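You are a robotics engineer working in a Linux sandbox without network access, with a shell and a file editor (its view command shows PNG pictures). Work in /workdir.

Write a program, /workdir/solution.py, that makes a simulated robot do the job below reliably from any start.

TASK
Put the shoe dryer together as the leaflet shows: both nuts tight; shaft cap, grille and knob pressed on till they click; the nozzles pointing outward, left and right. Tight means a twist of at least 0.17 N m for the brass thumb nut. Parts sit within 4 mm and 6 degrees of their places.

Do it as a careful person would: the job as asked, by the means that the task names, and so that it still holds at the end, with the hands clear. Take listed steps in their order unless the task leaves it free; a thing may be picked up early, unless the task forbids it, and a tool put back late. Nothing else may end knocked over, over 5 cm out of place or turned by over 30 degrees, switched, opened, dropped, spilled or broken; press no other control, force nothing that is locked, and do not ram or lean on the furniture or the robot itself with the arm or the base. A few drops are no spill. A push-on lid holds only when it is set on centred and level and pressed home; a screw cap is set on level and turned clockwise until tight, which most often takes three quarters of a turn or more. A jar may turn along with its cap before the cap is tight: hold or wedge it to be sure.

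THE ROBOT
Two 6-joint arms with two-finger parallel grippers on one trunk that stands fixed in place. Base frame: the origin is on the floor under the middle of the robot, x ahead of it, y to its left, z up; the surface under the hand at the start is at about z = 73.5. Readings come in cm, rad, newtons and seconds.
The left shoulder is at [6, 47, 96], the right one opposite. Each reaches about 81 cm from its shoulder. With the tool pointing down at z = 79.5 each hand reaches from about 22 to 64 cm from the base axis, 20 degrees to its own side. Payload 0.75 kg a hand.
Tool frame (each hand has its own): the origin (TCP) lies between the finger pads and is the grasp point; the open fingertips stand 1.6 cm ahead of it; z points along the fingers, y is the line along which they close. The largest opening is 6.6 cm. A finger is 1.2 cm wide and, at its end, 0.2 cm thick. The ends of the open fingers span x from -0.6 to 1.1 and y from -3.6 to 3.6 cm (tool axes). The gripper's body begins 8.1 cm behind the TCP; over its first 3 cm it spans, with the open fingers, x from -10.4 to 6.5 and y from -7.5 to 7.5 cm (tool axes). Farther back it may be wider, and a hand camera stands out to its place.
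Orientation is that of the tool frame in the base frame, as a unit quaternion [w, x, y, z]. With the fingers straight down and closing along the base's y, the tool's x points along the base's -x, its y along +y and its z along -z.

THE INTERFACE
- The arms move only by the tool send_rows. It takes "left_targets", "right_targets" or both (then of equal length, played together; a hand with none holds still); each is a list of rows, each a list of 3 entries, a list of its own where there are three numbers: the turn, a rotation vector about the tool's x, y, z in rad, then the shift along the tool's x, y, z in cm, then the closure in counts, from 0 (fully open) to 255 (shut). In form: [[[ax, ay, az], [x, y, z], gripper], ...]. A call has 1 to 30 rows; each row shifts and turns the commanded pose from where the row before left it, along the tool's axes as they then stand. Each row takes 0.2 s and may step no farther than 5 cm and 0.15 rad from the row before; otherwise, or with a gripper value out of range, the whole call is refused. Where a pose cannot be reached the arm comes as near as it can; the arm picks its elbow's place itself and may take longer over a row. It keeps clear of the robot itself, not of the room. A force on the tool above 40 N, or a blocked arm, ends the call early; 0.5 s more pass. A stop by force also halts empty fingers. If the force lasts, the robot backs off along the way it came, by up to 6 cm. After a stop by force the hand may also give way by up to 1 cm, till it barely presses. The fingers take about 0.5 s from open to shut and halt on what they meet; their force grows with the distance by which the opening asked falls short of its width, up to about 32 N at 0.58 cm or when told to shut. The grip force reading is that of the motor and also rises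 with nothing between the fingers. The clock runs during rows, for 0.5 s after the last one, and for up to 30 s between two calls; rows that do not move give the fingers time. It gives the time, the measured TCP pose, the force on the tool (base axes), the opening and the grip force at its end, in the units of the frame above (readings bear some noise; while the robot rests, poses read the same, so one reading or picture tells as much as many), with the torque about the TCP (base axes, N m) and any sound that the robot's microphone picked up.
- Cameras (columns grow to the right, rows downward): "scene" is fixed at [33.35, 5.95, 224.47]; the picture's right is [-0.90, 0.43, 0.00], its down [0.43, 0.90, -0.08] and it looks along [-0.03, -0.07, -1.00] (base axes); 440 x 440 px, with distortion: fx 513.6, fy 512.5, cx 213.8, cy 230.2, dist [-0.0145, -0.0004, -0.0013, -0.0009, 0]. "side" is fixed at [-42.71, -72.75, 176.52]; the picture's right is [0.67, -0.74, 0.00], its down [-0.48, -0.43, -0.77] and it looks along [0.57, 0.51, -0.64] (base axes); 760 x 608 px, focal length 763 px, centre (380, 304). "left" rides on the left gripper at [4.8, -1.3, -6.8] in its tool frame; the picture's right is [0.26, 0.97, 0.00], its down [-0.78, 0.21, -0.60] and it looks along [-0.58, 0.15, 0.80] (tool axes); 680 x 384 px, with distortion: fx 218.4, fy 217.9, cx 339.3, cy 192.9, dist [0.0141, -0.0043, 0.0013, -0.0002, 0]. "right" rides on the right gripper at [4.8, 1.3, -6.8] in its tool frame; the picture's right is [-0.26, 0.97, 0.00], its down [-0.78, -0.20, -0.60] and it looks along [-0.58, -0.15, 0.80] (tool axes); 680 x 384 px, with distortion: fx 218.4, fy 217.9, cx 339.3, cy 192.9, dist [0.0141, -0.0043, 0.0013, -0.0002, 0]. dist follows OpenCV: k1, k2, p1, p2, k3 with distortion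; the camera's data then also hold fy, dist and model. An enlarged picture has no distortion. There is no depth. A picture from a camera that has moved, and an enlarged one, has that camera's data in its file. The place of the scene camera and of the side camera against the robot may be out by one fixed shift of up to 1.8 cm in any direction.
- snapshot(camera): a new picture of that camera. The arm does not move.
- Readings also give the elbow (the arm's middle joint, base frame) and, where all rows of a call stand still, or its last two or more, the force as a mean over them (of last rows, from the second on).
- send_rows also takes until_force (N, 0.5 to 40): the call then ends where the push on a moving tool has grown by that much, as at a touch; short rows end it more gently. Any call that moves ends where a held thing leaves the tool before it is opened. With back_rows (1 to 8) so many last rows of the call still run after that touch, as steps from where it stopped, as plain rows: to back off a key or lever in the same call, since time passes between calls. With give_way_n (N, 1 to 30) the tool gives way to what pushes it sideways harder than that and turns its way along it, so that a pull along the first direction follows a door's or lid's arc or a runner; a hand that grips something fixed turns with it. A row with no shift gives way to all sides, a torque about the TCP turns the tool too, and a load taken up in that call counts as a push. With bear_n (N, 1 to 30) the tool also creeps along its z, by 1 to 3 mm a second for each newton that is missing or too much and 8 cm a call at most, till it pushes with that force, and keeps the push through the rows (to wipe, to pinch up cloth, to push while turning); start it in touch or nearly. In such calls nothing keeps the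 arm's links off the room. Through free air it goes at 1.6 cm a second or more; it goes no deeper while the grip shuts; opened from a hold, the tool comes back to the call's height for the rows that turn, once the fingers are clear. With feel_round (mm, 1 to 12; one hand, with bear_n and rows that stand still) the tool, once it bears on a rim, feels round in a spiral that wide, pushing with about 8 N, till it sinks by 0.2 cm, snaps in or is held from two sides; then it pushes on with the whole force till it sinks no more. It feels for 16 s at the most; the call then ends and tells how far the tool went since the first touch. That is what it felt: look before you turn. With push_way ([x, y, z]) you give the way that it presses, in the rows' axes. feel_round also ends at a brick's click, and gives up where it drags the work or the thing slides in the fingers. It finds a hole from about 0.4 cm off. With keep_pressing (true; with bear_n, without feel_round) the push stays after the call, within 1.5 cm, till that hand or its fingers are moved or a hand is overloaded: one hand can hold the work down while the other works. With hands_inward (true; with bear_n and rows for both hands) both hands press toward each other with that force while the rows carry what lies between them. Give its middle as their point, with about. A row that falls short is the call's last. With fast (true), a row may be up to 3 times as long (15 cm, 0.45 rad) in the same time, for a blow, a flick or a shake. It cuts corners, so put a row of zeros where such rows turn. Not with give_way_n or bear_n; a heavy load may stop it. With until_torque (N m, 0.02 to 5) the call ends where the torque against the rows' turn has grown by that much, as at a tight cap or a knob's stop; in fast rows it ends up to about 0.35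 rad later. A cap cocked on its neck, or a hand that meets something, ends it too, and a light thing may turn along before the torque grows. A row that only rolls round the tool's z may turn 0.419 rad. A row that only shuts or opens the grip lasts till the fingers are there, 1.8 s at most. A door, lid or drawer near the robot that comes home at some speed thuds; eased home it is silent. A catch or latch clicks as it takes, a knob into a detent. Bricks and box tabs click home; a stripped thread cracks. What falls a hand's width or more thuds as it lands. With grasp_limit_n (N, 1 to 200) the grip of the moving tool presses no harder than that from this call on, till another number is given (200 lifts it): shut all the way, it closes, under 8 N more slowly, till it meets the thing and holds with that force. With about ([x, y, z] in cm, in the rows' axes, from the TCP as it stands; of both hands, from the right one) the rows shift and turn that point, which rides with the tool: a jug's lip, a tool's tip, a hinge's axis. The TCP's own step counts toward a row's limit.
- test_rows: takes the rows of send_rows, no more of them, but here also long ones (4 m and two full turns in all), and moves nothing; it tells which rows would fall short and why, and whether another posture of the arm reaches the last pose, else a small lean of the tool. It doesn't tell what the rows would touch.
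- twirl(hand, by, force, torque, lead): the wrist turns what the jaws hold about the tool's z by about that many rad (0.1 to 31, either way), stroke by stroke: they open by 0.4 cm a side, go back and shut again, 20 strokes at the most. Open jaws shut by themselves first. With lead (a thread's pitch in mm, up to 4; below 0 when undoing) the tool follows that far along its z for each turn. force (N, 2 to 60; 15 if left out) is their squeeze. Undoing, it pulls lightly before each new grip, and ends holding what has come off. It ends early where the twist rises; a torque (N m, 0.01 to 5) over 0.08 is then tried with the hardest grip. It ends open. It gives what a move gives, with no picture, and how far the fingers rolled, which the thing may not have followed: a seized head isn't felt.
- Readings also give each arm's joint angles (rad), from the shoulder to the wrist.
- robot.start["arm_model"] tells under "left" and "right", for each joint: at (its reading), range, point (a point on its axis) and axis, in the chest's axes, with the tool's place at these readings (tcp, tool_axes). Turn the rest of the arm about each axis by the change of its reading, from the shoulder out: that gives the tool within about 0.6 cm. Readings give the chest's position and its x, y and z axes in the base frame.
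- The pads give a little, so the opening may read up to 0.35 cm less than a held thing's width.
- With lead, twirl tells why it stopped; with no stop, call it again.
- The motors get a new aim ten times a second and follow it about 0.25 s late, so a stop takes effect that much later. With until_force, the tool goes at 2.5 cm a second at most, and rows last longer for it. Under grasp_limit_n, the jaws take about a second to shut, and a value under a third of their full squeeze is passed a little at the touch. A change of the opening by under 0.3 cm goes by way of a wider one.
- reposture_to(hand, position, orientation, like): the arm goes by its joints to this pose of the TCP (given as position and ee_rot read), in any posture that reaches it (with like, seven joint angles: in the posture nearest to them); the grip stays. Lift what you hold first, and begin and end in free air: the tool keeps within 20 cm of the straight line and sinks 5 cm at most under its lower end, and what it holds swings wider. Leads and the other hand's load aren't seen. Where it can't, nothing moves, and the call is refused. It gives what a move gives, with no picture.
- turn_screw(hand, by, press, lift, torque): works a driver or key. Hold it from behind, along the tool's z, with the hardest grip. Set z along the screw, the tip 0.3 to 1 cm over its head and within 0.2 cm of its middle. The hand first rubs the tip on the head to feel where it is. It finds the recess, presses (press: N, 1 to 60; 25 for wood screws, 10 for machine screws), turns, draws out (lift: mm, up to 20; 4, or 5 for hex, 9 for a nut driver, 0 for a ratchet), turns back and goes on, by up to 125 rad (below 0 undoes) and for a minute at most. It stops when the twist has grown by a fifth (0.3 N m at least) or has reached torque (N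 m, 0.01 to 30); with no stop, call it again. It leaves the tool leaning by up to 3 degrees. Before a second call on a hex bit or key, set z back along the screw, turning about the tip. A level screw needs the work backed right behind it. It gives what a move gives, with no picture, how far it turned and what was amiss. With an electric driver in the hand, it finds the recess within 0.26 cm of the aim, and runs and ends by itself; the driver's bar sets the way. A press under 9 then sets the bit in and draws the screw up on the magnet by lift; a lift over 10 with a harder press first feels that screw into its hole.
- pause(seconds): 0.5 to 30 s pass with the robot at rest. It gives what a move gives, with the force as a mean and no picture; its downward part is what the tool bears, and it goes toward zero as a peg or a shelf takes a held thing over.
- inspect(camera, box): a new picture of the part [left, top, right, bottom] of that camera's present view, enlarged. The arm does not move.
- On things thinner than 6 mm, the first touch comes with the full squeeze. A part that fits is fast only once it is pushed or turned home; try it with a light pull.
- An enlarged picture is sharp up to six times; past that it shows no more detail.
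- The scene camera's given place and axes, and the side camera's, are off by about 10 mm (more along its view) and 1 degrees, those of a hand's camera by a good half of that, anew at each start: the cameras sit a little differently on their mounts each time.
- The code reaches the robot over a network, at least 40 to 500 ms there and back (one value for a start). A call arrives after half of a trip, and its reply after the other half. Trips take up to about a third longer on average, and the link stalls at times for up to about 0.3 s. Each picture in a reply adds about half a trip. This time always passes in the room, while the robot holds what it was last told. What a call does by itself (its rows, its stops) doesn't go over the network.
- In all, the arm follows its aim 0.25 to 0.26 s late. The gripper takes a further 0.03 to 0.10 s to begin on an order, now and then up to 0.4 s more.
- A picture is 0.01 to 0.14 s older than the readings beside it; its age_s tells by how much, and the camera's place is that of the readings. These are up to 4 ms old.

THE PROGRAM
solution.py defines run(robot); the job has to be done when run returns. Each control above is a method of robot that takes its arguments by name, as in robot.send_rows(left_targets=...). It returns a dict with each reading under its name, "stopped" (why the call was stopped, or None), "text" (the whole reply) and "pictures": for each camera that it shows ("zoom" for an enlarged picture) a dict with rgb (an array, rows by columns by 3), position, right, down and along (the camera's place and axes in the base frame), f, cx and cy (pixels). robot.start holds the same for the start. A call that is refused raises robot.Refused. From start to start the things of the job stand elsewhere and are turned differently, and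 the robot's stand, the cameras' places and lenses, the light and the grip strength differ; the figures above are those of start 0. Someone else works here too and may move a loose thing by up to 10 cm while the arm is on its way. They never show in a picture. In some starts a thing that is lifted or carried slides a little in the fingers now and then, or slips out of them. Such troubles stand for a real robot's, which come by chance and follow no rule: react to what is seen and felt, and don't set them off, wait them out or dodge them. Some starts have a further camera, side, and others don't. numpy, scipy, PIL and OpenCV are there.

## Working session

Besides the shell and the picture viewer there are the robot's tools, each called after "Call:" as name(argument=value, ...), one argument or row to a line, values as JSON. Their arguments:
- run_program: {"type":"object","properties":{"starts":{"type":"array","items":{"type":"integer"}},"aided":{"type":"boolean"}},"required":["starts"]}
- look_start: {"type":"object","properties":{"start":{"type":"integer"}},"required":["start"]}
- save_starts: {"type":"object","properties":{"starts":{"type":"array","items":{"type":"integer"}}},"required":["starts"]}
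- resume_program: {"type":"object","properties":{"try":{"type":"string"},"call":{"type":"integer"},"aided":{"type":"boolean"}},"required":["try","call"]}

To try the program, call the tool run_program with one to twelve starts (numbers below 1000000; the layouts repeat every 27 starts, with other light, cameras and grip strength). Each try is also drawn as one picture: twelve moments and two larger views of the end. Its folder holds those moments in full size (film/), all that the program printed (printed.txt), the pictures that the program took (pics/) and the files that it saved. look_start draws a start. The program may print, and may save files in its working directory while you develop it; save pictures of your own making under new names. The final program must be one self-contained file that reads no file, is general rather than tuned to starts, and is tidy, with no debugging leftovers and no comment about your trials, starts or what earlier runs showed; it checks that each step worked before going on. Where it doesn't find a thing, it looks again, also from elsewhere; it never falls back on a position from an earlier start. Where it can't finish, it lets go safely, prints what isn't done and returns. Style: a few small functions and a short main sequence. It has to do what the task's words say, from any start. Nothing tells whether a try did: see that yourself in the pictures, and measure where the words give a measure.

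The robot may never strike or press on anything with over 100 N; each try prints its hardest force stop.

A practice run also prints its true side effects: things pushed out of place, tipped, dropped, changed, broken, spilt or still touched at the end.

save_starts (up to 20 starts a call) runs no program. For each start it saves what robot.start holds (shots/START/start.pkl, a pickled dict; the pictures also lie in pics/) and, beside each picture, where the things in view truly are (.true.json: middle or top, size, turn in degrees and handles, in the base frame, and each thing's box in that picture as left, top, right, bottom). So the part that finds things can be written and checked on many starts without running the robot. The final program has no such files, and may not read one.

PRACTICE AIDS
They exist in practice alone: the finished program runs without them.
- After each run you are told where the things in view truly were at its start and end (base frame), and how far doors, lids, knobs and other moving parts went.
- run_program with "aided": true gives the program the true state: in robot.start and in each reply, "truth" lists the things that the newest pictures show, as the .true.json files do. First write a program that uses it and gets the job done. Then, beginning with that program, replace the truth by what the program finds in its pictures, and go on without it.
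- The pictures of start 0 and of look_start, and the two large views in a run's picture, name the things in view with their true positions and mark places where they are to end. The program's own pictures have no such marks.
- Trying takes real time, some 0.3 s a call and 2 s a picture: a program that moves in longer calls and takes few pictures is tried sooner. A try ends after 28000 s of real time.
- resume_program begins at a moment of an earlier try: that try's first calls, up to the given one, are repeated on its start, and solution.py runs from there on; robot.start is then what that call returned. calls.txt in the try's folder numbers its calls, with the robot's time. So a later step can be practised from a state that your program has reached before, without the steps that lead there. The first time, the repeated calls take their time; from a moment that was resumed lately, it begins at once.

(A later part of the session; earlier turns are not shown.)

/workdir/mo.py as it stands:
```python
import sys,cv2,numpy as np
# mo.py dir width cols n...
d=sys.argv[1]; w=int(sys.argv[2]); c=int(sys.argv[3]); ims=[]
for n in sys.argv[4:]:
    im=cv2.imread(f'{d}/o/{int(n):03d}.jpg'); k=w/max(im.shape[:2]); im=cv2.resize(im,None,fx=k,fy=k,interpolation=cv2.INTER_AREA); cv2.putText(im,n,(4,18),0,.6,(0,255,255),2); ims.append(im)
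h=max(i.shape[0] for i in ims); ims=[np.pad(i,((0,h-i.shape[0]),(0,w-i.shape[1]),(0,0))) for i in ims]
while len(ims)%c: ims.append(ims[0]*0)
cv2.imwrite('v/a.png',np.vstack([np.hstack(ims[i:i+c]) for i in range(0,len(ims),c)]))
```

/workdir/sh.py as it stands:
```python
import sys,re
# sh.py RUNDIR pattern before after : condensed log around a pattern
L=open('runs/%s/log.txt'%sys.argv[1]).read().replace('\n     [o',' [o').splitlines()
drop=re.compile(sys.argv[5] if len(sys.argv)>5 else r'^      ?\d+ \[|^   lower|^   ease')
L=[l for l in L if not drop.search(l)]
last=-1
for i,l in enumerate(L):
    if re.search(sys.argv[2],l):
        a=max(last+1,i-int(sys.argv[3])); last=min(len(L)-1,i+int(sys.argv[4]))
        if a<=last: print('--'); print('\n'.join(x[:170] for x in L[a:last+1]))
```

```bash
cd /workdir && python sh.py 030_start52 "heard: pop" 16 14 'XXX' | cut -c1-150; echo; python sh.py 030_start29 "does not sit right" 50 40 | head -120
```

```text
--
   press 6 0.29 [-2.7  3.7 10.1] [-0.15  0.29  0.96  0.19 -1.27 -0.47]
   press 8 0.3 [-0.2  0.3  5.4] [-0.14  0.22  1.22  0.11 -0.79 -0.42]
   press 10 0.3 [-0.2  2.8  4. ] [-0.14  0.6   1.57 -0.09 -0.77 -0.17]
   press 12 0.28 [ 5.4 -7.5 11.6] [ 0.02  1.48  1.94 -0.21 -0.13 -0.04]
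  hold 0.45 252 0.72 [ 0.07 -0.   -0.06 -0.06  0.65 -0.05] [o066] c323
   in 0.32 [0.   0.03 1.  ]
  housing 0.66 490 [ 0.02 -0.06 -0.05] [-0.09 -0.03  0.11] [o067] c327
  track filter 0.57 246 [0.08 0.03 0.09] [ 1.43 -0.26 -0.37] [o068] c328
  FINAL filter False [-0.17 -0.05  0.36 -0.08 -0.12  0.23]
MOVE filter right True 8.2 [41.09 -3.36 79.  ] [-0. -0. -1.] [ 41.8  -11.74  74.1 ]
  travel left [ 24.  66. 106.] risk 1.1 33
  travel right [41.09 -3.36 83.5 ] risk 1.1 31
  track filter 0.62 274 [0.02 0.09 0.4 ] [0.25 0.46 0.23] [o069] c333
  track filter 0.64 288 [-0.01 -0.12 -0.11] [-0.22 -0.06  0.03] [o070] c335
   ease 1.53 left 0.13 [1.6 1.4 3.5] None
  at pick [ 0.07 -0.11  0.01]
    TEXT 339 heard: pop
    TEXT 340 heard: snap
  hold 0.71 160 0.71 [ 0.09  0.09 -0.01  0.77  0.94  0.07] [o071] c341
  travel right [ 42.13 -11.76  85.  ] risk 1.4 38
  housing 0.64 426 [-0.24 -0.19  0.14] [ 0.06 -0.05  0.58] [o072] c344
  hold 0.67 159 0.7 [ 0.01  0.03 -0.08 -0.28  0.03  0.12] [o073] c345
  seat 0.62 400 [0.02 0.04 0.08] load off [ 0.23 -0.12  6.57  0.32 -0.36 -0.71] [o074] c345
  hold 0.72 159 0.7 [-0.    0.   -0.04  0.01 -0.11  0.19] [o075] c347
  seat 0.62 358 [-0.    0.04  0.06] load off [ 0.07  0.14  3.77  0.06 -0.16 -0.19] [o076] c347
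      0 [0.07 0.14] 0.77 [0.6 0.5 0.9] [-0.06  0.16  0.19] [0. 0.]
      1 [-0.08  0.07] 0.43 [0.  0.7 1.6] [-0.03  0.18  0.24] [0. 0.]
      2 [-0.12  0.  ] 0.2 [-0.2 -1.2  0.9] [0.2  0.06 0.25] [0. 0.]
      3 [-0.12 -0.01] 0.18 [-0.4  0.   0.7] [0.2  0.06 0.25] [0. 0.]
      4 [-0.12  0.01] 0.14 [-1.  -2.2  1.6] [ 0.19 -0.05  0.13] [0. 0.]
      5 [-0.11 -0.06] 0.02 [-3.3 -2.8  0.9] [ 0.29 -0.17  0.02] [0. 0.]

--
  travel right [ 50.58 -40.35  85.45] risk 0.9 26
  track nozzle 0.58 142 [-0.16 -0.59 -0.48] [-0.17  2.77 -2.38] [o216] c973
  track nozzle 0.6 144 [-0.04 -0.   -0.19] [ 1.04 -0.36  0.2 ] [o217] c975
  at pick [-0.05 -0.09 -0.02]
  hold 0.72 110 3.25 [ 0.06 -0.04 -0.24 -0.5  -0.48 -1.8 ] [o218] c981
  travel right [33.14 -3.28 93.34] risk 1.7 51
  housing 0.86 110 [ 0.03 -0.07 -0.03] [0.02 0.1  0.21] [o219] c984
  hold 0.72 117 3.25 [ 0.02  0.   -0.    0.21 -1.06  0.41] [o220] c985
  seat 0.53 143 [ 0.05 -0.05 -0.05] load off [-0.14  0.12  4.77 -1.03  0.03 -0.03] [o221] c985
  hold 0.72 116 3.25 [-0.01  0.    0.01  0.07 -0.14  0.14] [o222] c987
  seat 0.57 88 [ 0.15 -0.06 -0.06] load off [ 0.23 -0.1   3.22  0.02 -0.03 -0.38] [o223] c987
  hold 0.7 114 3.25 [ 0.01 -0.   -0.02  0.13  0.52  0.32] [o224] c1007
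   in -0.04 [-0.01 -0.02  1.  ]
  housing 0.87 125 [ 0.07 -0.02 -0.02] [0.11 0.14 0.1 ] [o225] c1011
  track nozzle 0.68 141 [ 0.03 -0.05 -0.17] [-1.28  0.23 -0.3 ] [o226] c1012
  FINAL nozzle False [ 0.05 -0.01 -0.28  0.15 -0.44 -1.  ]
MOVE nozzle left True 4.5 [33.25 -3.35 88.18] [ 0.26  0.   -0.97] [41.64 17.11 92.  ]
  travel right [ 24. -66. 106.] risk 1.1 32
  travel left [30.78 -3.37 98.38] risk 1.2 34
  track nozzle 0.58 115 [ 0.18  0.15 -0.28] [ 1.36 -1.05 -2.73] [o227] c1017
  track nozzle 0.66 131 [-0.51 -0.24 -0.21] [-2.81  4.39  2.19] [o228] c1019
  at pick [-0.03  0.06 -0.01]
  hold 0.65 88 3.3 [ 0.48 -0.07 -0.42  0.71  1.13  0.89] [o229] c1025
  travel left [41.65 18.   98.95] risk 1.6 48
  housing 0.68 113 [-0.    0.06  0.1 ] [ 0.03  0.   -0.22] [o230] c1028
  hold 0.6 88 3.3 [ 0.06  0.02 -0.09  0.58  0.81  0.36] [o231] c1029
  seat 0.48 129 [0.24 0.2  0.  ] load off [-0.43 -0.69  5.85 -2.4   1.44 -0.38] [o232] c1029
  hold 0.77 98 3.3 [ 0.18 -0.03 -0.01 -0.2  21.76 -0.91] [o233] c1031
  seat 0.28 116 [0. 0. 0.] load off [  0.2   -0.43   3.71 -22.72  -2.15   1.31] [o234] c1031
   press 6 0.65 [-2.3 -3.6  8.2] [ 0.26  0.7  -0.83 -0.3  -0.03  0.24]
   press 8 0.67 [-3.5 -0.5  3.6] [ 0.01  0.65 -0.79 -0.62 -0.22  0.22]
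   press 10 0.64 [ 1.  -3.2  7.4] [-0.13  1.01 -0.22 -0.81  0.06  0.23]
   press 12 0.61 [ 1.7 -4.3 12.3] [-0.24  1.31 -0.18 -0.81  0.03  0.29]
  hold 0.64 120 3.27 [ 0.13  0.02 -0.01 -0.28 10.72  0.76] [o235] c1050
   in 0.61 [-0.01  0.23  0.97]
  housing 0.52 80 [ 0.24  0.54 -0.28] [-0.03 -0.07  0.24] [o236] c1052
  hold 0.58 120 3.27 [-0.02  0.02  0.03 -0.21 -0.46  0.19] [o237] c1053
  seat 0.75 149 [-0.05  0.99 -0.03] load off [  0.17  -1.45   4.37 -12.     0.18  -0.57] [o238] c1053
  hold 0.58 121 3.27 [-0.06  0.    0.12 -0.36 -1.73 -1.  ] [o239] c1055
  seat 0.7 211 [-0.04  0.93 -0.04] load off [ 0.35  0.42  3.22  2.26 -0.45  1.73] [o240] c1055
  housing 0.53 55 [ 0.04  0.63 -0.33] [-0.22  0.05 -0.08] [o241] c1065
  hold 0.59 121 3.27 [-0.05  0.02  0.07 -0.25 -0.66  0.09] [o242] c1066
  seat 0.69 234 [-0.05  0.99 -0.08] load off [-0.11  0.09  4.99  1.51  0.78 -0.03] [o243] c1066
  hold 0.58 121 3.27 [ 0.03 -0.   -0.04  0.11  0.53  0.14] [o244] c1068
  seat 0.69 200 [-0.08  0.93 -0.15] load off [-0.16 -0.08  3.4  -1.12  0.    0.38] [o245] c1068
  hold 0.62 120 3.27 [ 0.05 -0.01 -0.09  0.06  1.01 -0.01] [o246] c1093
   in 0.12 [-0.01  0.02  1.  ]
  housing 0.54 72 [ 0.22  0.62 -0.29] [-0.09 -0.05  0.16] [o247] c1097
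  track nozzle 0.68 108 [ 0.08  0.12 -0.24] [0.07 0.18 5.2 ] [o248] c1098
  FINAL nozzle False [-0.1   1.2  -0.3  -1.03 -0.52  5.32]
Trouble: the nozzle does not sit right
  travel left [ 24.  66. 106.] risk 1.2 35
  housing 0.56 344 [ 0.67  0.47 -0.01] [-0.01  0.    4.03] [o249] c1109
  found nozzle 0.68 [ 53.53 -14.32  73.43] 1.0
  found nozzle 0.66 [ 53.55 -23.54  73.43] 1.0
  found nozzle 0.54 [ 48.8  -10.04  73.46] 1.0
  AUDIT short tube [41.7 12.4 84.2] 0 9.4 [o250] c1109
MOVE nozzle left True 3.4 [41.76 18.68 94.02] [ 0.01 -0.02 -1.  ] [41.59 17.84 92.  ]
  travel left [ 41.67  18.83 103.74] risk 1.1 31
  track nozzle 0.64 124 [ 0.02 -0.27 -0.11] [-1.09  0.19  0.55] [o251] c1112
  track nozzle 0.63 121 [-0.01  0.04  0.  ] [0.63 0.15 0.23] [o252] c1114
  at pick [-0.11 -0.04 -0.05]
  hold 0.72 92 3.19 [ 0.04  0.12 -0.41 -0.1  -1.39  0.23] [o253] c1120
  travel left [41.67 18.24 99.12] risk 0.2 4
  housing 0.84 63 [0.09 0.07 0.07] [ 0.05 -0.   -0.08] [o254] c1122
  hold 0.75 91 3.19 [-0.01 -0.01  0.01 -0.02 -0.54  0.23] [o255] c1123
  seat 0.7 201 [ 0.05  0.22 -0.  ] load off [-0.09 -0.27  5.48  0.29  0.06 -0.51] [o256] c1123
  hold 0.75 92 3.19 [-0.01  0.    0.02 -0.06 -0.45  0.43] [o257] c1125
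  seat 0.67 168 [ 0.02  0.15 -0.05] load off [-0.    0.    3.46 -0.05 -0.11 -0.77] [o258] c1125
  hold 0.74 93 3.19 [-0.01  0.01  0.03 -0.19 -0.28 -0.81] [o259] c1143
   in -0.11 [-0. -0.  1.]
  housing 0.84 68 [0.1  0.1  0.05] [ 0.04  0.03 -0.15] [o260] c1147
  track nozzle 0.64 126 [-0.05  0.06 -0.2 ] [-1.04 -0.52 -1.78] [o261] c1148
  FINAL nozzle False [-0.03  0.2  -0.39 -0.82 -0.74 -1.25]
== done nozzle call 1148 cpu 199 wall 1803
MOVE nozzle right True 8.7 [ 53.54 -23.92  75.73] [ 0.04  0.01 -1.  ] [35.18 -3.11 86.  ]
  travel left [ 24.  66. 106.] risk 1.1 32
  travel right [ 53.19 -23.96  85.45] risk 1.0 28
  track nozzle 0.63 145 [-0.27 -0.56 -0.59] [-0.81  2.53 -1.13] [o262] c1152
  track nozzle 0.65 142 [ 0.04  0.02 -0.02] [ 0.37  0.12 -0.33] [o263] c1154
  at pick [-0.04 -0.12  0.11]
  hold 0.74 110 3.19 [ 0.08 -0.06 -0.29 -0.29  0.59 -1.12] [o264] c1160
  travel right [35.73 -3.21 93.42] risk 0.8 19
  housing 0.63 87 [0.04 0.06 0.09] [ 0.02 -0.24 -0.25] [o265] c1162
  hold 0.71 121 3.19 [-0.04  0.    0.04 -0.1  -0.88  0.06] [o266] c1163
  seat 0.16 189 [0. 0. 0.] load off [ 0.23  0.04  5.77 -0.89 -2.18 -0.2 ] [o267] c1163
  hold 0.71 121 3.19 [-0.01 -0.    0.02  0.02 -0.45 -0.27] [o268] c1165
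  seat 0.26 112 [0. 0. 0.] load off [-0.01 -0.03  2.66 -0.26 -0.51  0.05] [o269] c1165
  hold 0.71 113 3.19 [ 0.03  0.01 -0.04 -0.03  0.28 -0.24] [o270] c1181
   in -0.81 [-0.  0.  1.]
  housing 0.7 68 [-0.01  0.   -0.05] [-0.09 -0.16 -0.29] [o271] c1185
```

```bash
cd /workdir && rm -f v/a.png; python mo.py runs/030_start29 560 3 226 227 228 229 230 231 233 235 236
```

```text
(no output)
```

View /workdir/v/a.png

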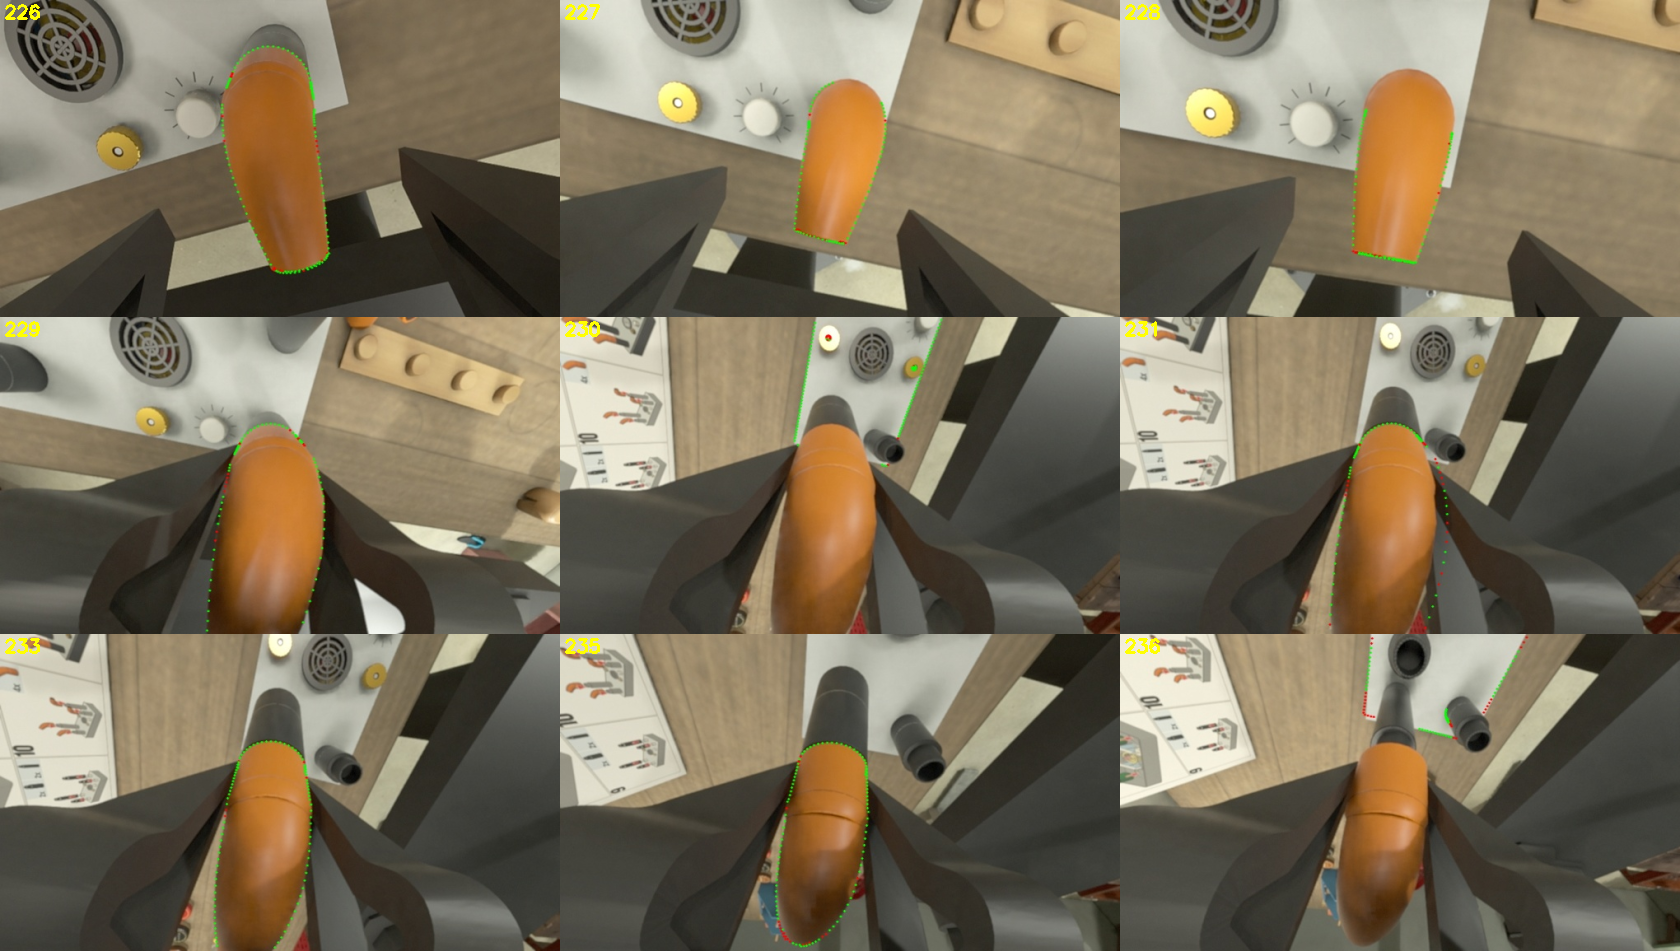

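```bash
cd /workdir && python sh.py 030_start34 "long tube is not to be seen" 26 14 '^   ease' | cut -c1-150; echo; python sh.py 030_start34 "filter does not sit right" 22 4 | cut -c1-150
```

```text
--
  seat 0.45 290 [-0.05 -0.02 -0.05] load off [-0.35 -0.53  5.26 -0.87  2.54 -0.06] [o202] c901
  hold 0.48 198 3.22 [-0.47  0.05 -0.41 -0.19 -2.95 -0.16] [o203] c903
  seat 0.49 243 [ 0.02 -0.13 -0.01] load off [-0.86 -0.02  3.17 -1.16  2.77  0.02] [o204] c903
      0 [-0.86 -0.02] 0.97 [0.3 2.3 0. ] [ 1.16 -2.77 -0.02] [ 0.16 -0.08]
      1 [-0.52  0.12] 0.89 [0.3 0.3 0.4] [ 0.93 -2.08 -0.14] [ 0.16 -0.08]
      2 [ 0.11 -0.04] 0.85 [0.2 2.7 1.3] [ 1.08 -1.06 -0.11] [ 0.16 -0.08]
      3 [ 0.14 -0.04] 0.76 [0.2 2.4 1.3] [ 1.04 -1.08 -0.  ] [ 0.16 -0.08]
      4 [ 0.09 -0.16] -0.21 [0.3 3.  1.7] [ 1.01 -1.05 -0.56] [ 0.16 -0.08]
      5 [ 0.16 -0.16] -0.22 [0.3 0.8 2.4] [ 0.96 -0.81 -0.56] [ 0.16 -0.08]
      6 [ 0.15 -0.14] -0.2 [-0.2  1.5  0.5] [ 0.82 -0.85 -0.49] [ 0.16 -0.08]
      7 [ 0.18 -0.06] -0.22 [-0.4  1.6  1.5] [ 0.55 -0.81 -0.45] [ 0.16 -0.08]
      8 [ 0.3  -0.05] -0.18 [0.  0.  1.8] [ 0.42 -0.59 -0.25] [ 0.16 -0.08]
      9 [ 0.32 -0.06] -0.24 [0.  1.7 0.9] [ 0.33 -0.53 -0.03] [ 0.16 -0.08]
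      10 [ 0.32 -0.15] -0.45 [1.5 2.9 1.4] [ 0.47 -0.5  -0.08] [ 0.16 -0.08]
   lower [-0.   -0.    1.75] [1.5 2.9 1.4]
   lower [0.08 0.07 1.49] [2.  1.6 0.9]
   lower [0.11 0.13 1.09] [2.3 2.4 1.5]
   lower [0.19 0.19 0.74] [2.6 1.4 2.6]
   lower [0.23 0.21 0.54] [2.4 3.4 2.2]
   lower [0.23 0.07 0.26] [3.2 2.9 2. ]
   lower [ 0.15 -0.01 -0.2 ] [3.6 3.7 2.9]
   lower [ 0.17 -0.   -0.25] [1.7 3.1 5.8]
  hold 0.33 206 3.27 [-0.26 -0.21 -0.19 -0.02 -1.38  0.07] [o205] c921
   in -0.28 [0.02 0.01 1.  ]
  housing 0.67 393 [ 0.02 -0.12 -0.12] [-0.18 -0.23  0.08] [o206] c925
  track long tube 0.1 254 [ 0.04 -0.33  0.22] [ 0.37 -2.21  0.04] [o207] c926
Trouble: the long tube is not to be seen in its place
  travel right [ 24. -66. 106.] risk 1.3 37
  travel left [ 34.5   12.12 100.2 ] risk 1.0 28
  housing 0.59 755 [ 0.    0.22 -0.08] [0.21 0.33 0.05] [o208] c930
  track long tube 0.11 272 [ 0.74 -0.72  0.61] [-1.06 -0.25 -0.02] [o209] c931
  travel left [34.94 12.   94.1 ] risk 0.1 3
  found long tube 0.65 [39.2   7.92 80.45] 0.09 [o210] c933
  travel left [ 24.  66. 106.] risk 1.0 28
  housing 0.59 772 [ 0.06  0.   -0.01] [-0.    0.02 -0.07] [o211] c943
  found long tube 0.65 [ 36.95 -23.27  73.5 ] 1.0
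  found nozzle 0.73 [ 71.58 -16.22  73.46] 1.0
  found nozzle 0.7 [ 58.99 -16.75  73.45] 1.0
  found nozzle 0.65 [ 43.81 -34.28  73.45] 1.0
  found nozzle 0.62 [ 65.91 -36.77  73.59] 1.0
  found short tube 0.62 [58.8   1.18 73.5 ] 1.0

--
  housing 0.71 365 [-0.02  0.04 -0.1 ] [-0.03  0.11 -0.08] [o039] c173
  track filter 0.64 250 [-0.05  0.06 -0.12] [ 0.05 -0.97  0.34] [o040] c174
  FINAL filter False [-0.02 -0.02  0.14  0.24  0.18 -0.01]
== done filter call 174 cpu 69 wall 451
MOVE filter left True 3.4 [33.79 43.73 79.  ] [ 0.  0. -1.] [32.95  5.92 74.1 ]
  travel left [33.79 43.73 83.5 ] risk 0.9 26
  track filter 0.7 205 [ 0.04  0.21 -0.05] [-0.05 -0.02 -0.7 ] [o041] c176
  track filter 0.71 185 [-0.02  0.05  0.03] [ 0.11 -0.23  0.49] [o042] c178
  at pick [ 0.14 -0.02 -0.02]
  hold 0.6 194 0.69 [ 0.   -0.06  0.02 -0.96 -0.04  0.66] [o043] c185
  travel left [33.43  6.13 85.  ] risk 0.7 19
  housing 0.65 254 [-0.05 -0.07 -0.04] [-0.17  0.48  0.06] [o044] c187
  hold 0.64 185 0.66 [-0.01 -0.04 -0.    0.37 -0.11  0.15] [o045] c188
  seat 0.64 252 [ 0.   -0.05  0.  ] load off [-0.05  0.37  5.35  0.65 -0.29 -0.63] [o046] c188
  hold 0.61 190 0.66 [ 0.01  0.   -0.02  0.09  0.18 -0.2 ] [o047] c190
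  seat 0.68 181 [-0.07  0.   -0.02] load off [ 0.08  0.02  3.83  0.19 -0.14  0.27] [o048] c190
  hold 0.61 188 0.66 [-0.   -0.01  0.    0.19 -0.1   0.18] [o049] c199
  hold 0.59 188 0.66 [-0.01  0.    0.    0.06 -0.12  0.19] [o050] c207
   in 0.22 [-0.01  0.01  1.  ]
  housing 0.65 219 [-0.04 -0.01 -0.11] [-0.5   0.78 -0.  ] [o051] c211
  track filter 0.55 216 [-0.39 -0.06  0.46] [0.25 2.15 1.39] [o052] c212
  FINAL filter False [-0.41 -0.12  0.66 -0.25  1.66  1.39]
Trouble: the filter does not sit right
  travel left [ 24.  66. 106.] risk 1.1 32
  housing 0.62 951 [-0.03  0.03  0.  ] [0.02 0.01 0.07] [o053] c223
  found lid 0.57 [49.67 37.03 73.5 ] 1.0
  found long tube 0.65 [ 36.9  -23.17  73.5 ] 1.0
--
  found nut 0.87 [57.84  7.33 73.5 ] 1.0
  found nut 0.7 [ 55.27 -29.31  73.5 ] 1.0
  found knob 0.62 [ 32.64 -33.24  73.5 ] 1.0 [o054] c223
MOVE filter left True 4.2 [32.15  5.69 79.67] [-0.03 -0.   -1.  ] [32.86  5.9  74.1 ]
  travel left [32.25  5.71 84.17] risk 1.1 31
  track filter 0.59 270 [ 0.64  0.28 -0.29] [ 0.71 -3.19 -0.07] [o055] c226
  track filter 0.66 248 [0.27 0.02 0.4 ] [-0.14 -0.62 -0.22] [o056] c228
  track filter 0.67 248 [-0.01  0.    0.08] [-0.15  0.16 -0.08] [o057] c230
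  at pick [-0.07  0.09 -0.09]
  hold 0.52 222 0.69 [ 0.06 -0.07  0.13 -1.23 -0.18 -0.59] [o058] c236
  travel left [32.38  5.72 85.04] risk 0.2 6
  housing 0.72 369 [-0.12  0.28 -0.07] [-0.08  0.2   0.37] [o059] c238
  hold 0.59 208 0.69 [-0.51  0.09  0.43 -1.18 -1.84  1.39] [o060] c239
  seat 0.7 394 [ 0.01 -0.02 -0.02] load off [-0.29 -0.5   6.05 -1.87  1.33 -1.58] [o061] c239
  hold 0.56 222 0.66 [-0.01  0.02  0.04  0.61 -0.04 -0.53] [o062] c241
  seat 0.74 289 [ 0.   -0.07 -0.01] load off [0.1  0.07 3.64 0.59 0.05 0.32] [o063] c241
  hold 0.5 225 0.66 [ 0.05 -0.   -0.02  0.15  0.56 -0.4 ] [o064] c249
  hold 0.51 223 0.66 [-0.02 -0.01  0.    0.24 -0.22 -0.2 ] [o065] c257
   in 0.23 [-0.   -0.01  1.  ]
  housing 0.7 323 [-0.01 -0.05 -0.05] [-0.18  0.55  0.06] [o066] c261
  track filter 0.66 202 [0.12 0.22 0.44] [-1.19  1.37 -0.32] [o067] c262
  FINAL filter False [ 0.19  0.13  0.65 -0.46  1.13  0.25]
Trouble: the filter does not sit right
  travel left [ 24.  66. 106.] risk 1.1 33
  housing 0.63 951 [-0.05 -0.02  0.  ] [ 0.02  0.02 -0.04] [o068] c273
  found lid 0.58 [49.66 37.04 73.5 ] 1.0
  found long tube 0.65 [ 36.9  -23.17  73.5 ] 1.0
```

```bash
cd /workdir && grep -v AUDIT runs/030_start43/log.txt > v/l43.txt; grep "Trouble\|TEXT\|Stopped\|Not done\|put together\|Error\|^MOVE\|REVIEW" v/l43.txt | cut -c1-130 | tail -42; python sh.py 030_start43 "long tube does not sit" 22 3 '^      ?\d+ \[|^   lower|^   ease|AUDIT'| cut -c1-150
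```

```text
Trouble: the pot is not in the fingers
MOVE pot left True 1.7 [43.19 56.77 77.04] [-0.06 -0.11 -0.99] [37.65  0.51 74.25]
MOVE pot right False 6.9 [ 34.03 -40.3   77.  ] [ 0. -0. -1.] [ 31.3 -10.1  73.5]
MOVE pot left True 4.2 [ 31.7  -10.48  77.07] [ 0.04 -0.39 -0.92] [35.32 18.83 74.25]
MOVE lid left True 1.3 [51.6  45.42 75.14] [-0. -0. -1.] [36.48  9.61 79.7 ]
MOVE nut left True 1.6 [40.88 31.04 75.45] [-0.  0. -1.] [42.02 10.37 80.7 ]
MOVE nut left True 1.6 [33.07 31.67 75.45] [ 0.  0. -1.] [32.04  8.77 80.7 ]
MOVE grille right True 3.7 [ 41.7  -37.7   75.72] [ 0.15  0.48 -0.87] [38.3   8.5  79.82]
    TEXT 868 heard: snap
MOVE knob right True 2.4 [ 31.87 -17.13  75.4 ] [-0.  0. -1.] [33.74  2.82 80.1 ]
    TEXT 900 heard: snap
MOVE long tube right True 7.3 [ 49.78 -36.32  83.81] [ 0.09  0.83 -0.54] [41.19 19.22 80.1 ]
MOVE short tube right True 4.7 [ 60.02 -38.66  79.8 ] [ 0.21  0.66 -0.72] [33.23 18.27 80.1 ]
MOVE long tube right True 14.5 [72.64 -9.03 85.7 ] [ 0.73  0.53 -0.42] [43.34 -1.18 80.1 ]
Trouble: the long tube does not sit right
MOVE long tube right True 1.9 [43.59 -1.82 88.56] [ 0.05  0.21 -0.98] [43.34 -1.18 80.1 ]
MOVE short tube right True 3.6 [ 62.76 -13.45  79.81] [ 0.4   0.29 -0.87] [35.31 -2.15 80.1 ]
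MOVE nozzle right True 11.0 [ 66.16 -22.06  76.25] [ 0.55 -0.2  -0.81] [41.14 19.06 92.  ]
Trouble: the fingers do not get round the nozzle
MOVE nozzle right True 11.0 [ 65.58 -22.42  75.94] [ 0.56 -0.2  -0.81] [41.14 19.06 92.  ]
Trouble: the fingers do not get round the nozzle
MOVE nozzle right True 12.2 [ 64.73 -23.24  75.78] [ 0.6  -0.18 -0.78] [41.14 19.06 92.  ]
Trouble: the fingers do not get round the nozzle
MOVE nozzle right True 12.3 [ 65.29 -22.88  76.13] [ 0.6  -0.17 -0.78] [41.14 19.06 92.  ]
Trouble: the fingers do not get round the nozzle
MOVE nozzle right True 15.3 [ 64.72 -23.24  75.78] [ 0.6  -0.18 -0.78] [41.14 19.06 92.  ]
Trouble: the fingers do not get round the nozzle
MOVE nozzle right True 15.6 [ 65.16 -22.92  76.11] [ 0.72 -0.09 -0.69] [41.14 19.06 92.  ]
Trouble: the fingers do not get round the nozzle
MOVE nozzle right True 9.8 [ 38.29 -14.08  75.77] [ 0.14 -0.02 -0.99] [35.33 -2.07 86.  ]
MOVE nozzle left True 6.0 [35.58 -2.05 88.37] [ 0.26  0.03 -0.97] [41.19 19.06 92.  ]
MOVE nozzle right True 10.4 [ 33.6  -23.86  76.66] [ 0.03 -0.77 -0.64] [33.24 18.21 86.  ]
Trouble: the nozzle has swung round in the fingers
MOVE nozzle right True 9.6 [ 37.71 -36.54  76.68] [ 0.61 -0.39 -0.69] [33.24 18.21 86.  ]
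MOVE nozzle right True 6.6 [ 41.38 -22.72  76.28] [ 0.21  0.54 -0.81] [43.35 -1.22 92.  ]
MOVE nozzle right True 16.5 [ 66.11 -23.14  76.33] [ 0.53  0.56 -0.64] [35.1  -2.01 86.  ]
MOVE nozzle right True 7.8 [34.27 -1.86 88.74] [ 0.68 -0.12 -0.72] [35.02 -1.99 86.  ]
  REVIEW 0.54 [-0.03  0.1  -0.02 -0.51 -0.27 -3.02]
  REVIEW 0.55 [ 0.06 -0.02 -0.01  0.21 -0.46  2.11]
  REVIEW 0.63 [ 0.    0.15 -0.04 -1.14 -0.22 -0.23]
  REVIEW 0.67 [-0.11  0.01 -0.04  1.21 -0.37 -0.47]
The shoe dryer is put together.
--
  housing 0.67 83 [-0.01  0.17  0.04] [ 0.2  -0.56 -0.27] [o220] c1002
  track short tube 0.75 222 [-0.01  0.06  0.09] [0.33 0.22 2.22] [o221] c1003
  FINAL short tube False [ 0.1   0.19  0.12 -0.08  0.27  0.  ]
== done short tube call 1003 cpu 209 wall 1652
MOVE long tube right True 14.5 [72.64 -9.03 85.7 ] [ 0.73  0.53 -0.42] [43.34 -1.18 80.1 ]
  travel right [ 68.88 -11.76  88.87] risk 0.6 18
  track long tube 0.67 176 [-0.08 -0.4  -0.25] [-0.21 -0.15  4.79] [o222] c1005
  track long tube 0.54 203 [ 0.31  0.29 -0.04] [0.17 0.03 0.36] [o223] c1007
  track long tube 0.54 203 [-0.04 -0.01 -0.17] [0.08 0.07 0.09] [o224] c1009
  at pick [ 0.03 -0.04  0.02]
  hold 0.55 154 3.21 [ 0.04  0.06 -0.09 -0.14 -0.16  0.69] [o225] c1015
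  travel right [43.11 -1.07 97.51] risk 1.1 31
  housing 0.0 0 [0. 0. 0.] [0. 0. 0.] [o226] c1018
  hold 0.54 153 3.21 [-0.01 -0.02  0.01  0.01  0.07 -0.04] [o227] c1019
  seat 0.0 0 [0. 0. 0.] load off [ 0.19  0.24  5.77 -0.19 -1.2  -0.  ] [o228] c1019
  hold 0.55 153 3.21 [ 0.   -0.   -0.    0.    0.   -0.02] [o229] c1021
  seat 0.0 0 [0. 0. 0.] load off [ 0.13 -0.27  2.97 -0.23  0.17  0.  ] [o230] c1021
  hold 0.54 154 3.21 [-0.04  0.    0.09 -0.   -0.52  0.02] [o231] c1041
   in -0.17 [-0.01  0.01  1.  ]
  housing 0.0 0 [0. 0. 0.] [0. 0. 0.] [o232] c1045
  track long tube 0.55 207 [ 0.91 -0.36  0.13] [-2.25 -5.32  9.42] [o233] c1046
  FINAL long tube False [ 0.31 -0.19 -0.09 -2.37 -6.19 -0.  ]
Trouble: the long tube does not sit right
  travel right [ 24. -66. 106.] risk 1.3 39
  housing 0.49 447 [-0.02  0.01 -0.  ] [ 0.01 -0.02  0.11] [o234] c1057
  found nozzle 0.67 [ 33.68 -24.17  73.42] 1.0
```

```bash
cd /workdir && python sh.py 030_start34 "o202" 60 0 '^   ease' | cut -c1-150 | awk 'NR<22 || NR%3==0 || NR>52'; rm -f v/a.png; python mo.py runs/030_start34 560 3 196 198 199 200 202 204 205 206 210
```

```text
--
== done knob call 837 cpu 165 wall 1455
MOVE long tube right True 3.2 [ 27.4  -26.09  81.83] [ 0.49 -0.1  -0.87] [31.92 12.25 80.1 ]
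  travel right [ 23.13 -25.18  90.4 ] risk 1.5 45
  track long tube 0.68 278 [-0.08 -0.4  -0.06] [-0.32 -0.01  0.01] [o192] c840
  track long tube 0.69 276 [ 0.03  0.05 -0.02] [ 0.13  0.01 -0.02] [o193] c842
  at pick [-0.02  0.05 -0.04]
  hold 0.31 189 3.22 [-0.36  0.17 -0.26 -2.3  -3.69 -3.15] [o194] c848
  travel right [31.36 11.68 93.51] risk 0.9 26
  housing 0.46 305 [-0.02 -0.14  0.04] [-0.57 -0.2   0.12] [o195] c850
  hold 0.44 175 3.22 [-0.46  0.02 -0.22  0.08 -2.25  0.3 ] [o196] c851
  seat 0.47 302 [-0.01 -0.09 -0.01] load off [-0.26 -0.37  4.27 -1.67  2.48 -0.14] [o197] c851
  hold 0.49 195 3.22 [-0.31  0.09 -0.19 -0.05 -0.62 -0.04] [o198] c853
  seat 0.43 241 [-0.06 -0.07 -0.03] load off [-0.38 -0.14  2.84 -0.42  0.27 -0.12] [o199] c853
      0 [-0.38 -0.14] 0.64 [ 2.3  8.1 -1.3] [ 0.42 -0.27  0.12] [0. 0.]
      1 [-0.39 -0.13] 0.69 [ 0.1  1.7 -0.7] [ 0.45 -0.25  0.01] [0. 0.]
      2 [-0.12  0.13] 1.2 [-0.8 -2.  -2.6] [-0.11  0.06 -0.4 ] [0. 0.]
      3 [0.02 0.23] 1.28 [-0.1  3.4 -0.7] [-0.28  0.14 -0.32] [0. 0.]
      4 [-0.03  0.06] 0.71 [ 1.6  6.5 -0.4] [-0.26 -0.13 -0.17] [0. 0.]
      5 [0.04 0.08] 0.56 [ 2.4  5.9 -0.6] [-0.4  -0.02 -0.21] [0. 0.]
      6 [0.07 0.09] 0.52 [2.1 6.3 0.4] [-0.48  0.06  0.02] [0. 0.]
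      9 [ 0.04 -0.05] 0.26 [-0.8 -3.1 -2.4] [-0.35 -0.07  0.08] [0. 0.]
      12 [0.09 0.11] 0.44 [ 0.8  2.9 -0.1] [-0.78  0.08  0.18] [0. 0.]
      15 [-0.   -0.01] -0.03 [ 1.1  2.4 -0.1] [-0.78  0.06  0.21] [0. 0.]
      18 [0.04 0.05] 0.03 [1.1 3.1 0.1] [-0.78  0.43  0.  ] [0. 0.]
      21 [0.04 0.01] -0.18 [0.6 2.5 3.5] [-0.87  0.5   0.24] [0. 0.]
      24 [ 0.02 -0.  ] -0.17 [ 0.4 -1.7  0.7] [-0.74  0.63  0.17] [0. 0.]
      27 [0.01 0.03] -0.17 [ 0.3 -0.8  4.7] [-0.83  0.66  0.01] [0. 0.]
      30 [-0.    0.01] -0.19 [ 0.  -2.4  3. ] [-0.64  0.65  0.2 ] [0. 0.]
      33 [-0.    0.09] -0.18 [ 1.1 -1.3  4.9] [-0.74  0.78  0.05] [ 0.   -0.04]
      36 [-0.01  0.1 ] -0.18 [2.1 6.9 8.9] [-0.87  0.66 -0.23] [ 0.   -0.12]
      38 [-0.07 -0.07] -0.17 [0.8 7.6 7.4] [-0.82  0.56 -0.33] [ 0.04 -0.12]
      39 [-0.05 -0.09] -0.18 [1.4 8.2 7.1] [-0.94  0.43 -0.26] [ 0.08 -0.12]
      40 [-0.04 -0.11] -0.18 [-0.3  7.1  8.3] [-0.91  0.44 -0.37] [ 0.12 -0.12]
      41 [-0.05 -0.21] -0.19 [-0.9 -0.2  4.7] [-0.7   0.34 -0.19] [ 0.16 -0.08]
      42 [ 0.06 -0.38] -0.17 [-2.  -5.3  0.9] [-0.19  0.16 -0.54] [ 0.16 -0.08]
      43 [ 0.19 -0.31] -0.19 [-2.9 -7.3  2.5] [ 0.02  0.22 -0.49] [ 0.16 -0.08]
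      44 [ 0.28 -0.19] -0.16 [-2.5 -7.5  2.9] [-0.    0.33 -0.49] [ 0.16 -0.08]
  housing 0.46 293 [ 0.   -0.04 -0.07] [ 0.05 -0.13  0.27] [o200] c900
  hold 0.45 197 3.22 [-0.56 -0.   -0.47  0.07 -3.15  0.38] [o201] c901
  seat 0.45 290 [-0.05 -0.02 -0.05] load off [-0.35 -0.53  5.26 -0.87  2.54 -0.06] [o202] c901
```

View /workdir/v/a.png

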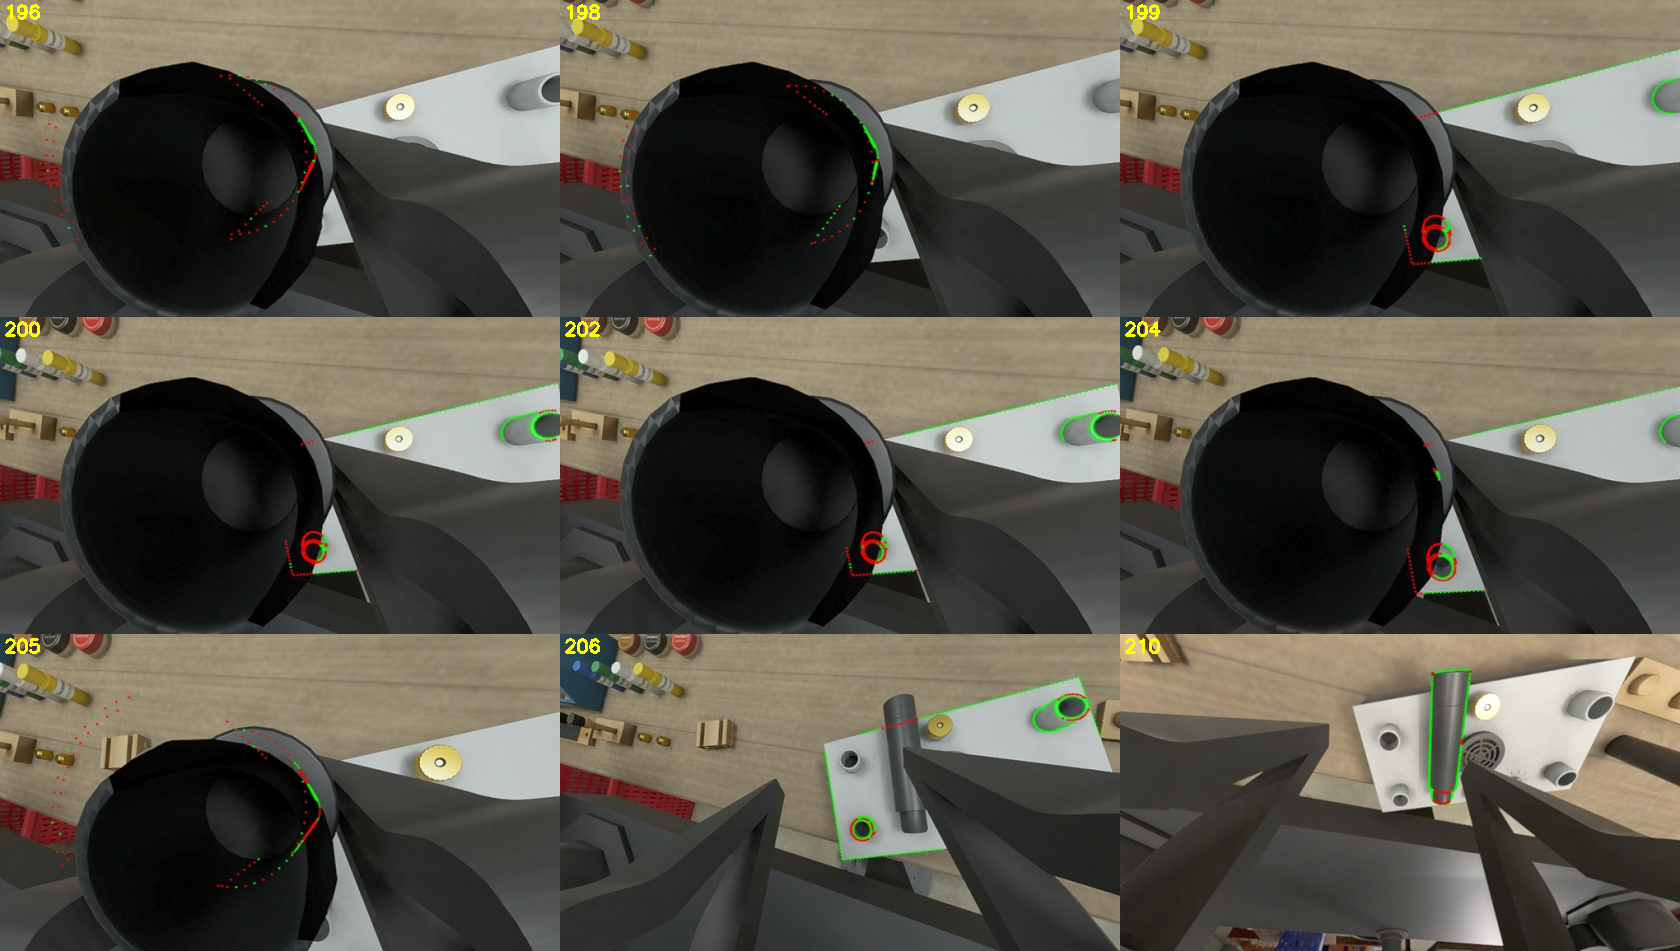

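```bash
cd /workdir && python sh.py 030_start34 "o050" 26 1 '^   ease' | cut -c1-150 | head -30;  rm -f v/a.png; python mo.py runs/030_start34 560 3 48 49 50 51 52 55 65 67 69
```

```text
--
  at pick [ 0.14 -0.02 -0.02]
  hold 0.6 194 0.69 [ 0.   -0.06  0.02 -0.96 -0.04  0.66] [o043] c185
  travel left [33.43  6.13 85.  ] risk 0.7 19
  housing 0.65 254 [-0.05 -0.07 -0.04] [-0.17  0.48  0.06] [o044] c187
  hold 0.64 185 0.66 [-0.01 -0.04 -0.    0.37 -0.11  0.15] [o045] c188
  seat 0.64 252 [ 0.   -0.05  0.  ] load off [-0.05  0.37  5.35  0.65 -0.29 -0.63] [o046] c188
  hold 0.61 190 0.66 [ 0.01  0.   -0.02  0.09  0.18 -0.2 ] [o047] c190
  seat 0.68 181 [-0.07  0.   -0.02] load off [ 0.08  0.02  3.83  0.19 -0.14  0.27] [o048] c190
      0 [0.08 0.02] 0.83 [ 0.7 -0.5  0.9] [-0.19  0.14 -0.27] [0. 0.]
      1 [ 0.17 -0.03] 0.68 [ 0.7 -1.1  1.3] [ 0.04  0.16 -0.37] [0. 0.]
      2 [0.12 0.02] 0.45 [ 0.2 -0.1  2. ] [ 0.04  0.16 -0.36] [0. 0.]
      3 [0.11 0.07] 0.28 [ 0.4 -0.9  2.1] [ 0.04  0.27 -0.46] [0. 0.]
      4 [0.04 0.04] 0.15 [ 0.6 -0.7  1.1] [ 0.06  0.15 -0.58] [0. 0.]
      5 [0.02 0.01] 0.05 [0.1 0.1 1.7] [ 0.06  0.15 -0.58] [0. 0.]
      6 [-0.   -0.02] -0.04 [ 1.2 -0.2  1.5] [ 0.05  0.27 -0.57] [0. 0.]
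      7 [-0.01 -0.04] -0.23 [-0.1  0.1  2.3] [ 0.07  0.15 -0.56] [0. 0.]
      8 [-0.04 -0.04] -0.41 [ 1.6 -2.5  1.3] [ 0.19  0.15 -0.55] [0. 0.]
  hold 0.61 188 0.66 [-0.   -0.01  0.    0.19 -0.1   0.18] [o049] c199
   lower [-0.   -0.    2.59] [ 1.6 -2.5  1.3]
   lower [-0.01 -0.02  2.08] [ 0.6 -1.1  1.6]
   lower [ 0.01 -0.02  1.54] [ 1.7 -1.2  1.6]
   lower [-0.04 -0.04  0.93] [ 1.4 -2.4  1.3]
   lower [-0.03 -0.02  0.54] [ 0.1 -1.1  1.1]
   lower [-0.03 -0.02  0.35] [ 1.5 -1.5  1.2]
   lower [-0.04 -0.03  0.24] [ 1.3 -1.7  3.2]
   lower [-0.03 -0.03  0.22] [-1.9  1.4  7.2]
  hold 0.59 188 0.66 [-0.01  0.    0.    0.06 -0.12  0.19] [o050] c207
   in 0.22 [-0.01  0.01  1.  ]
```

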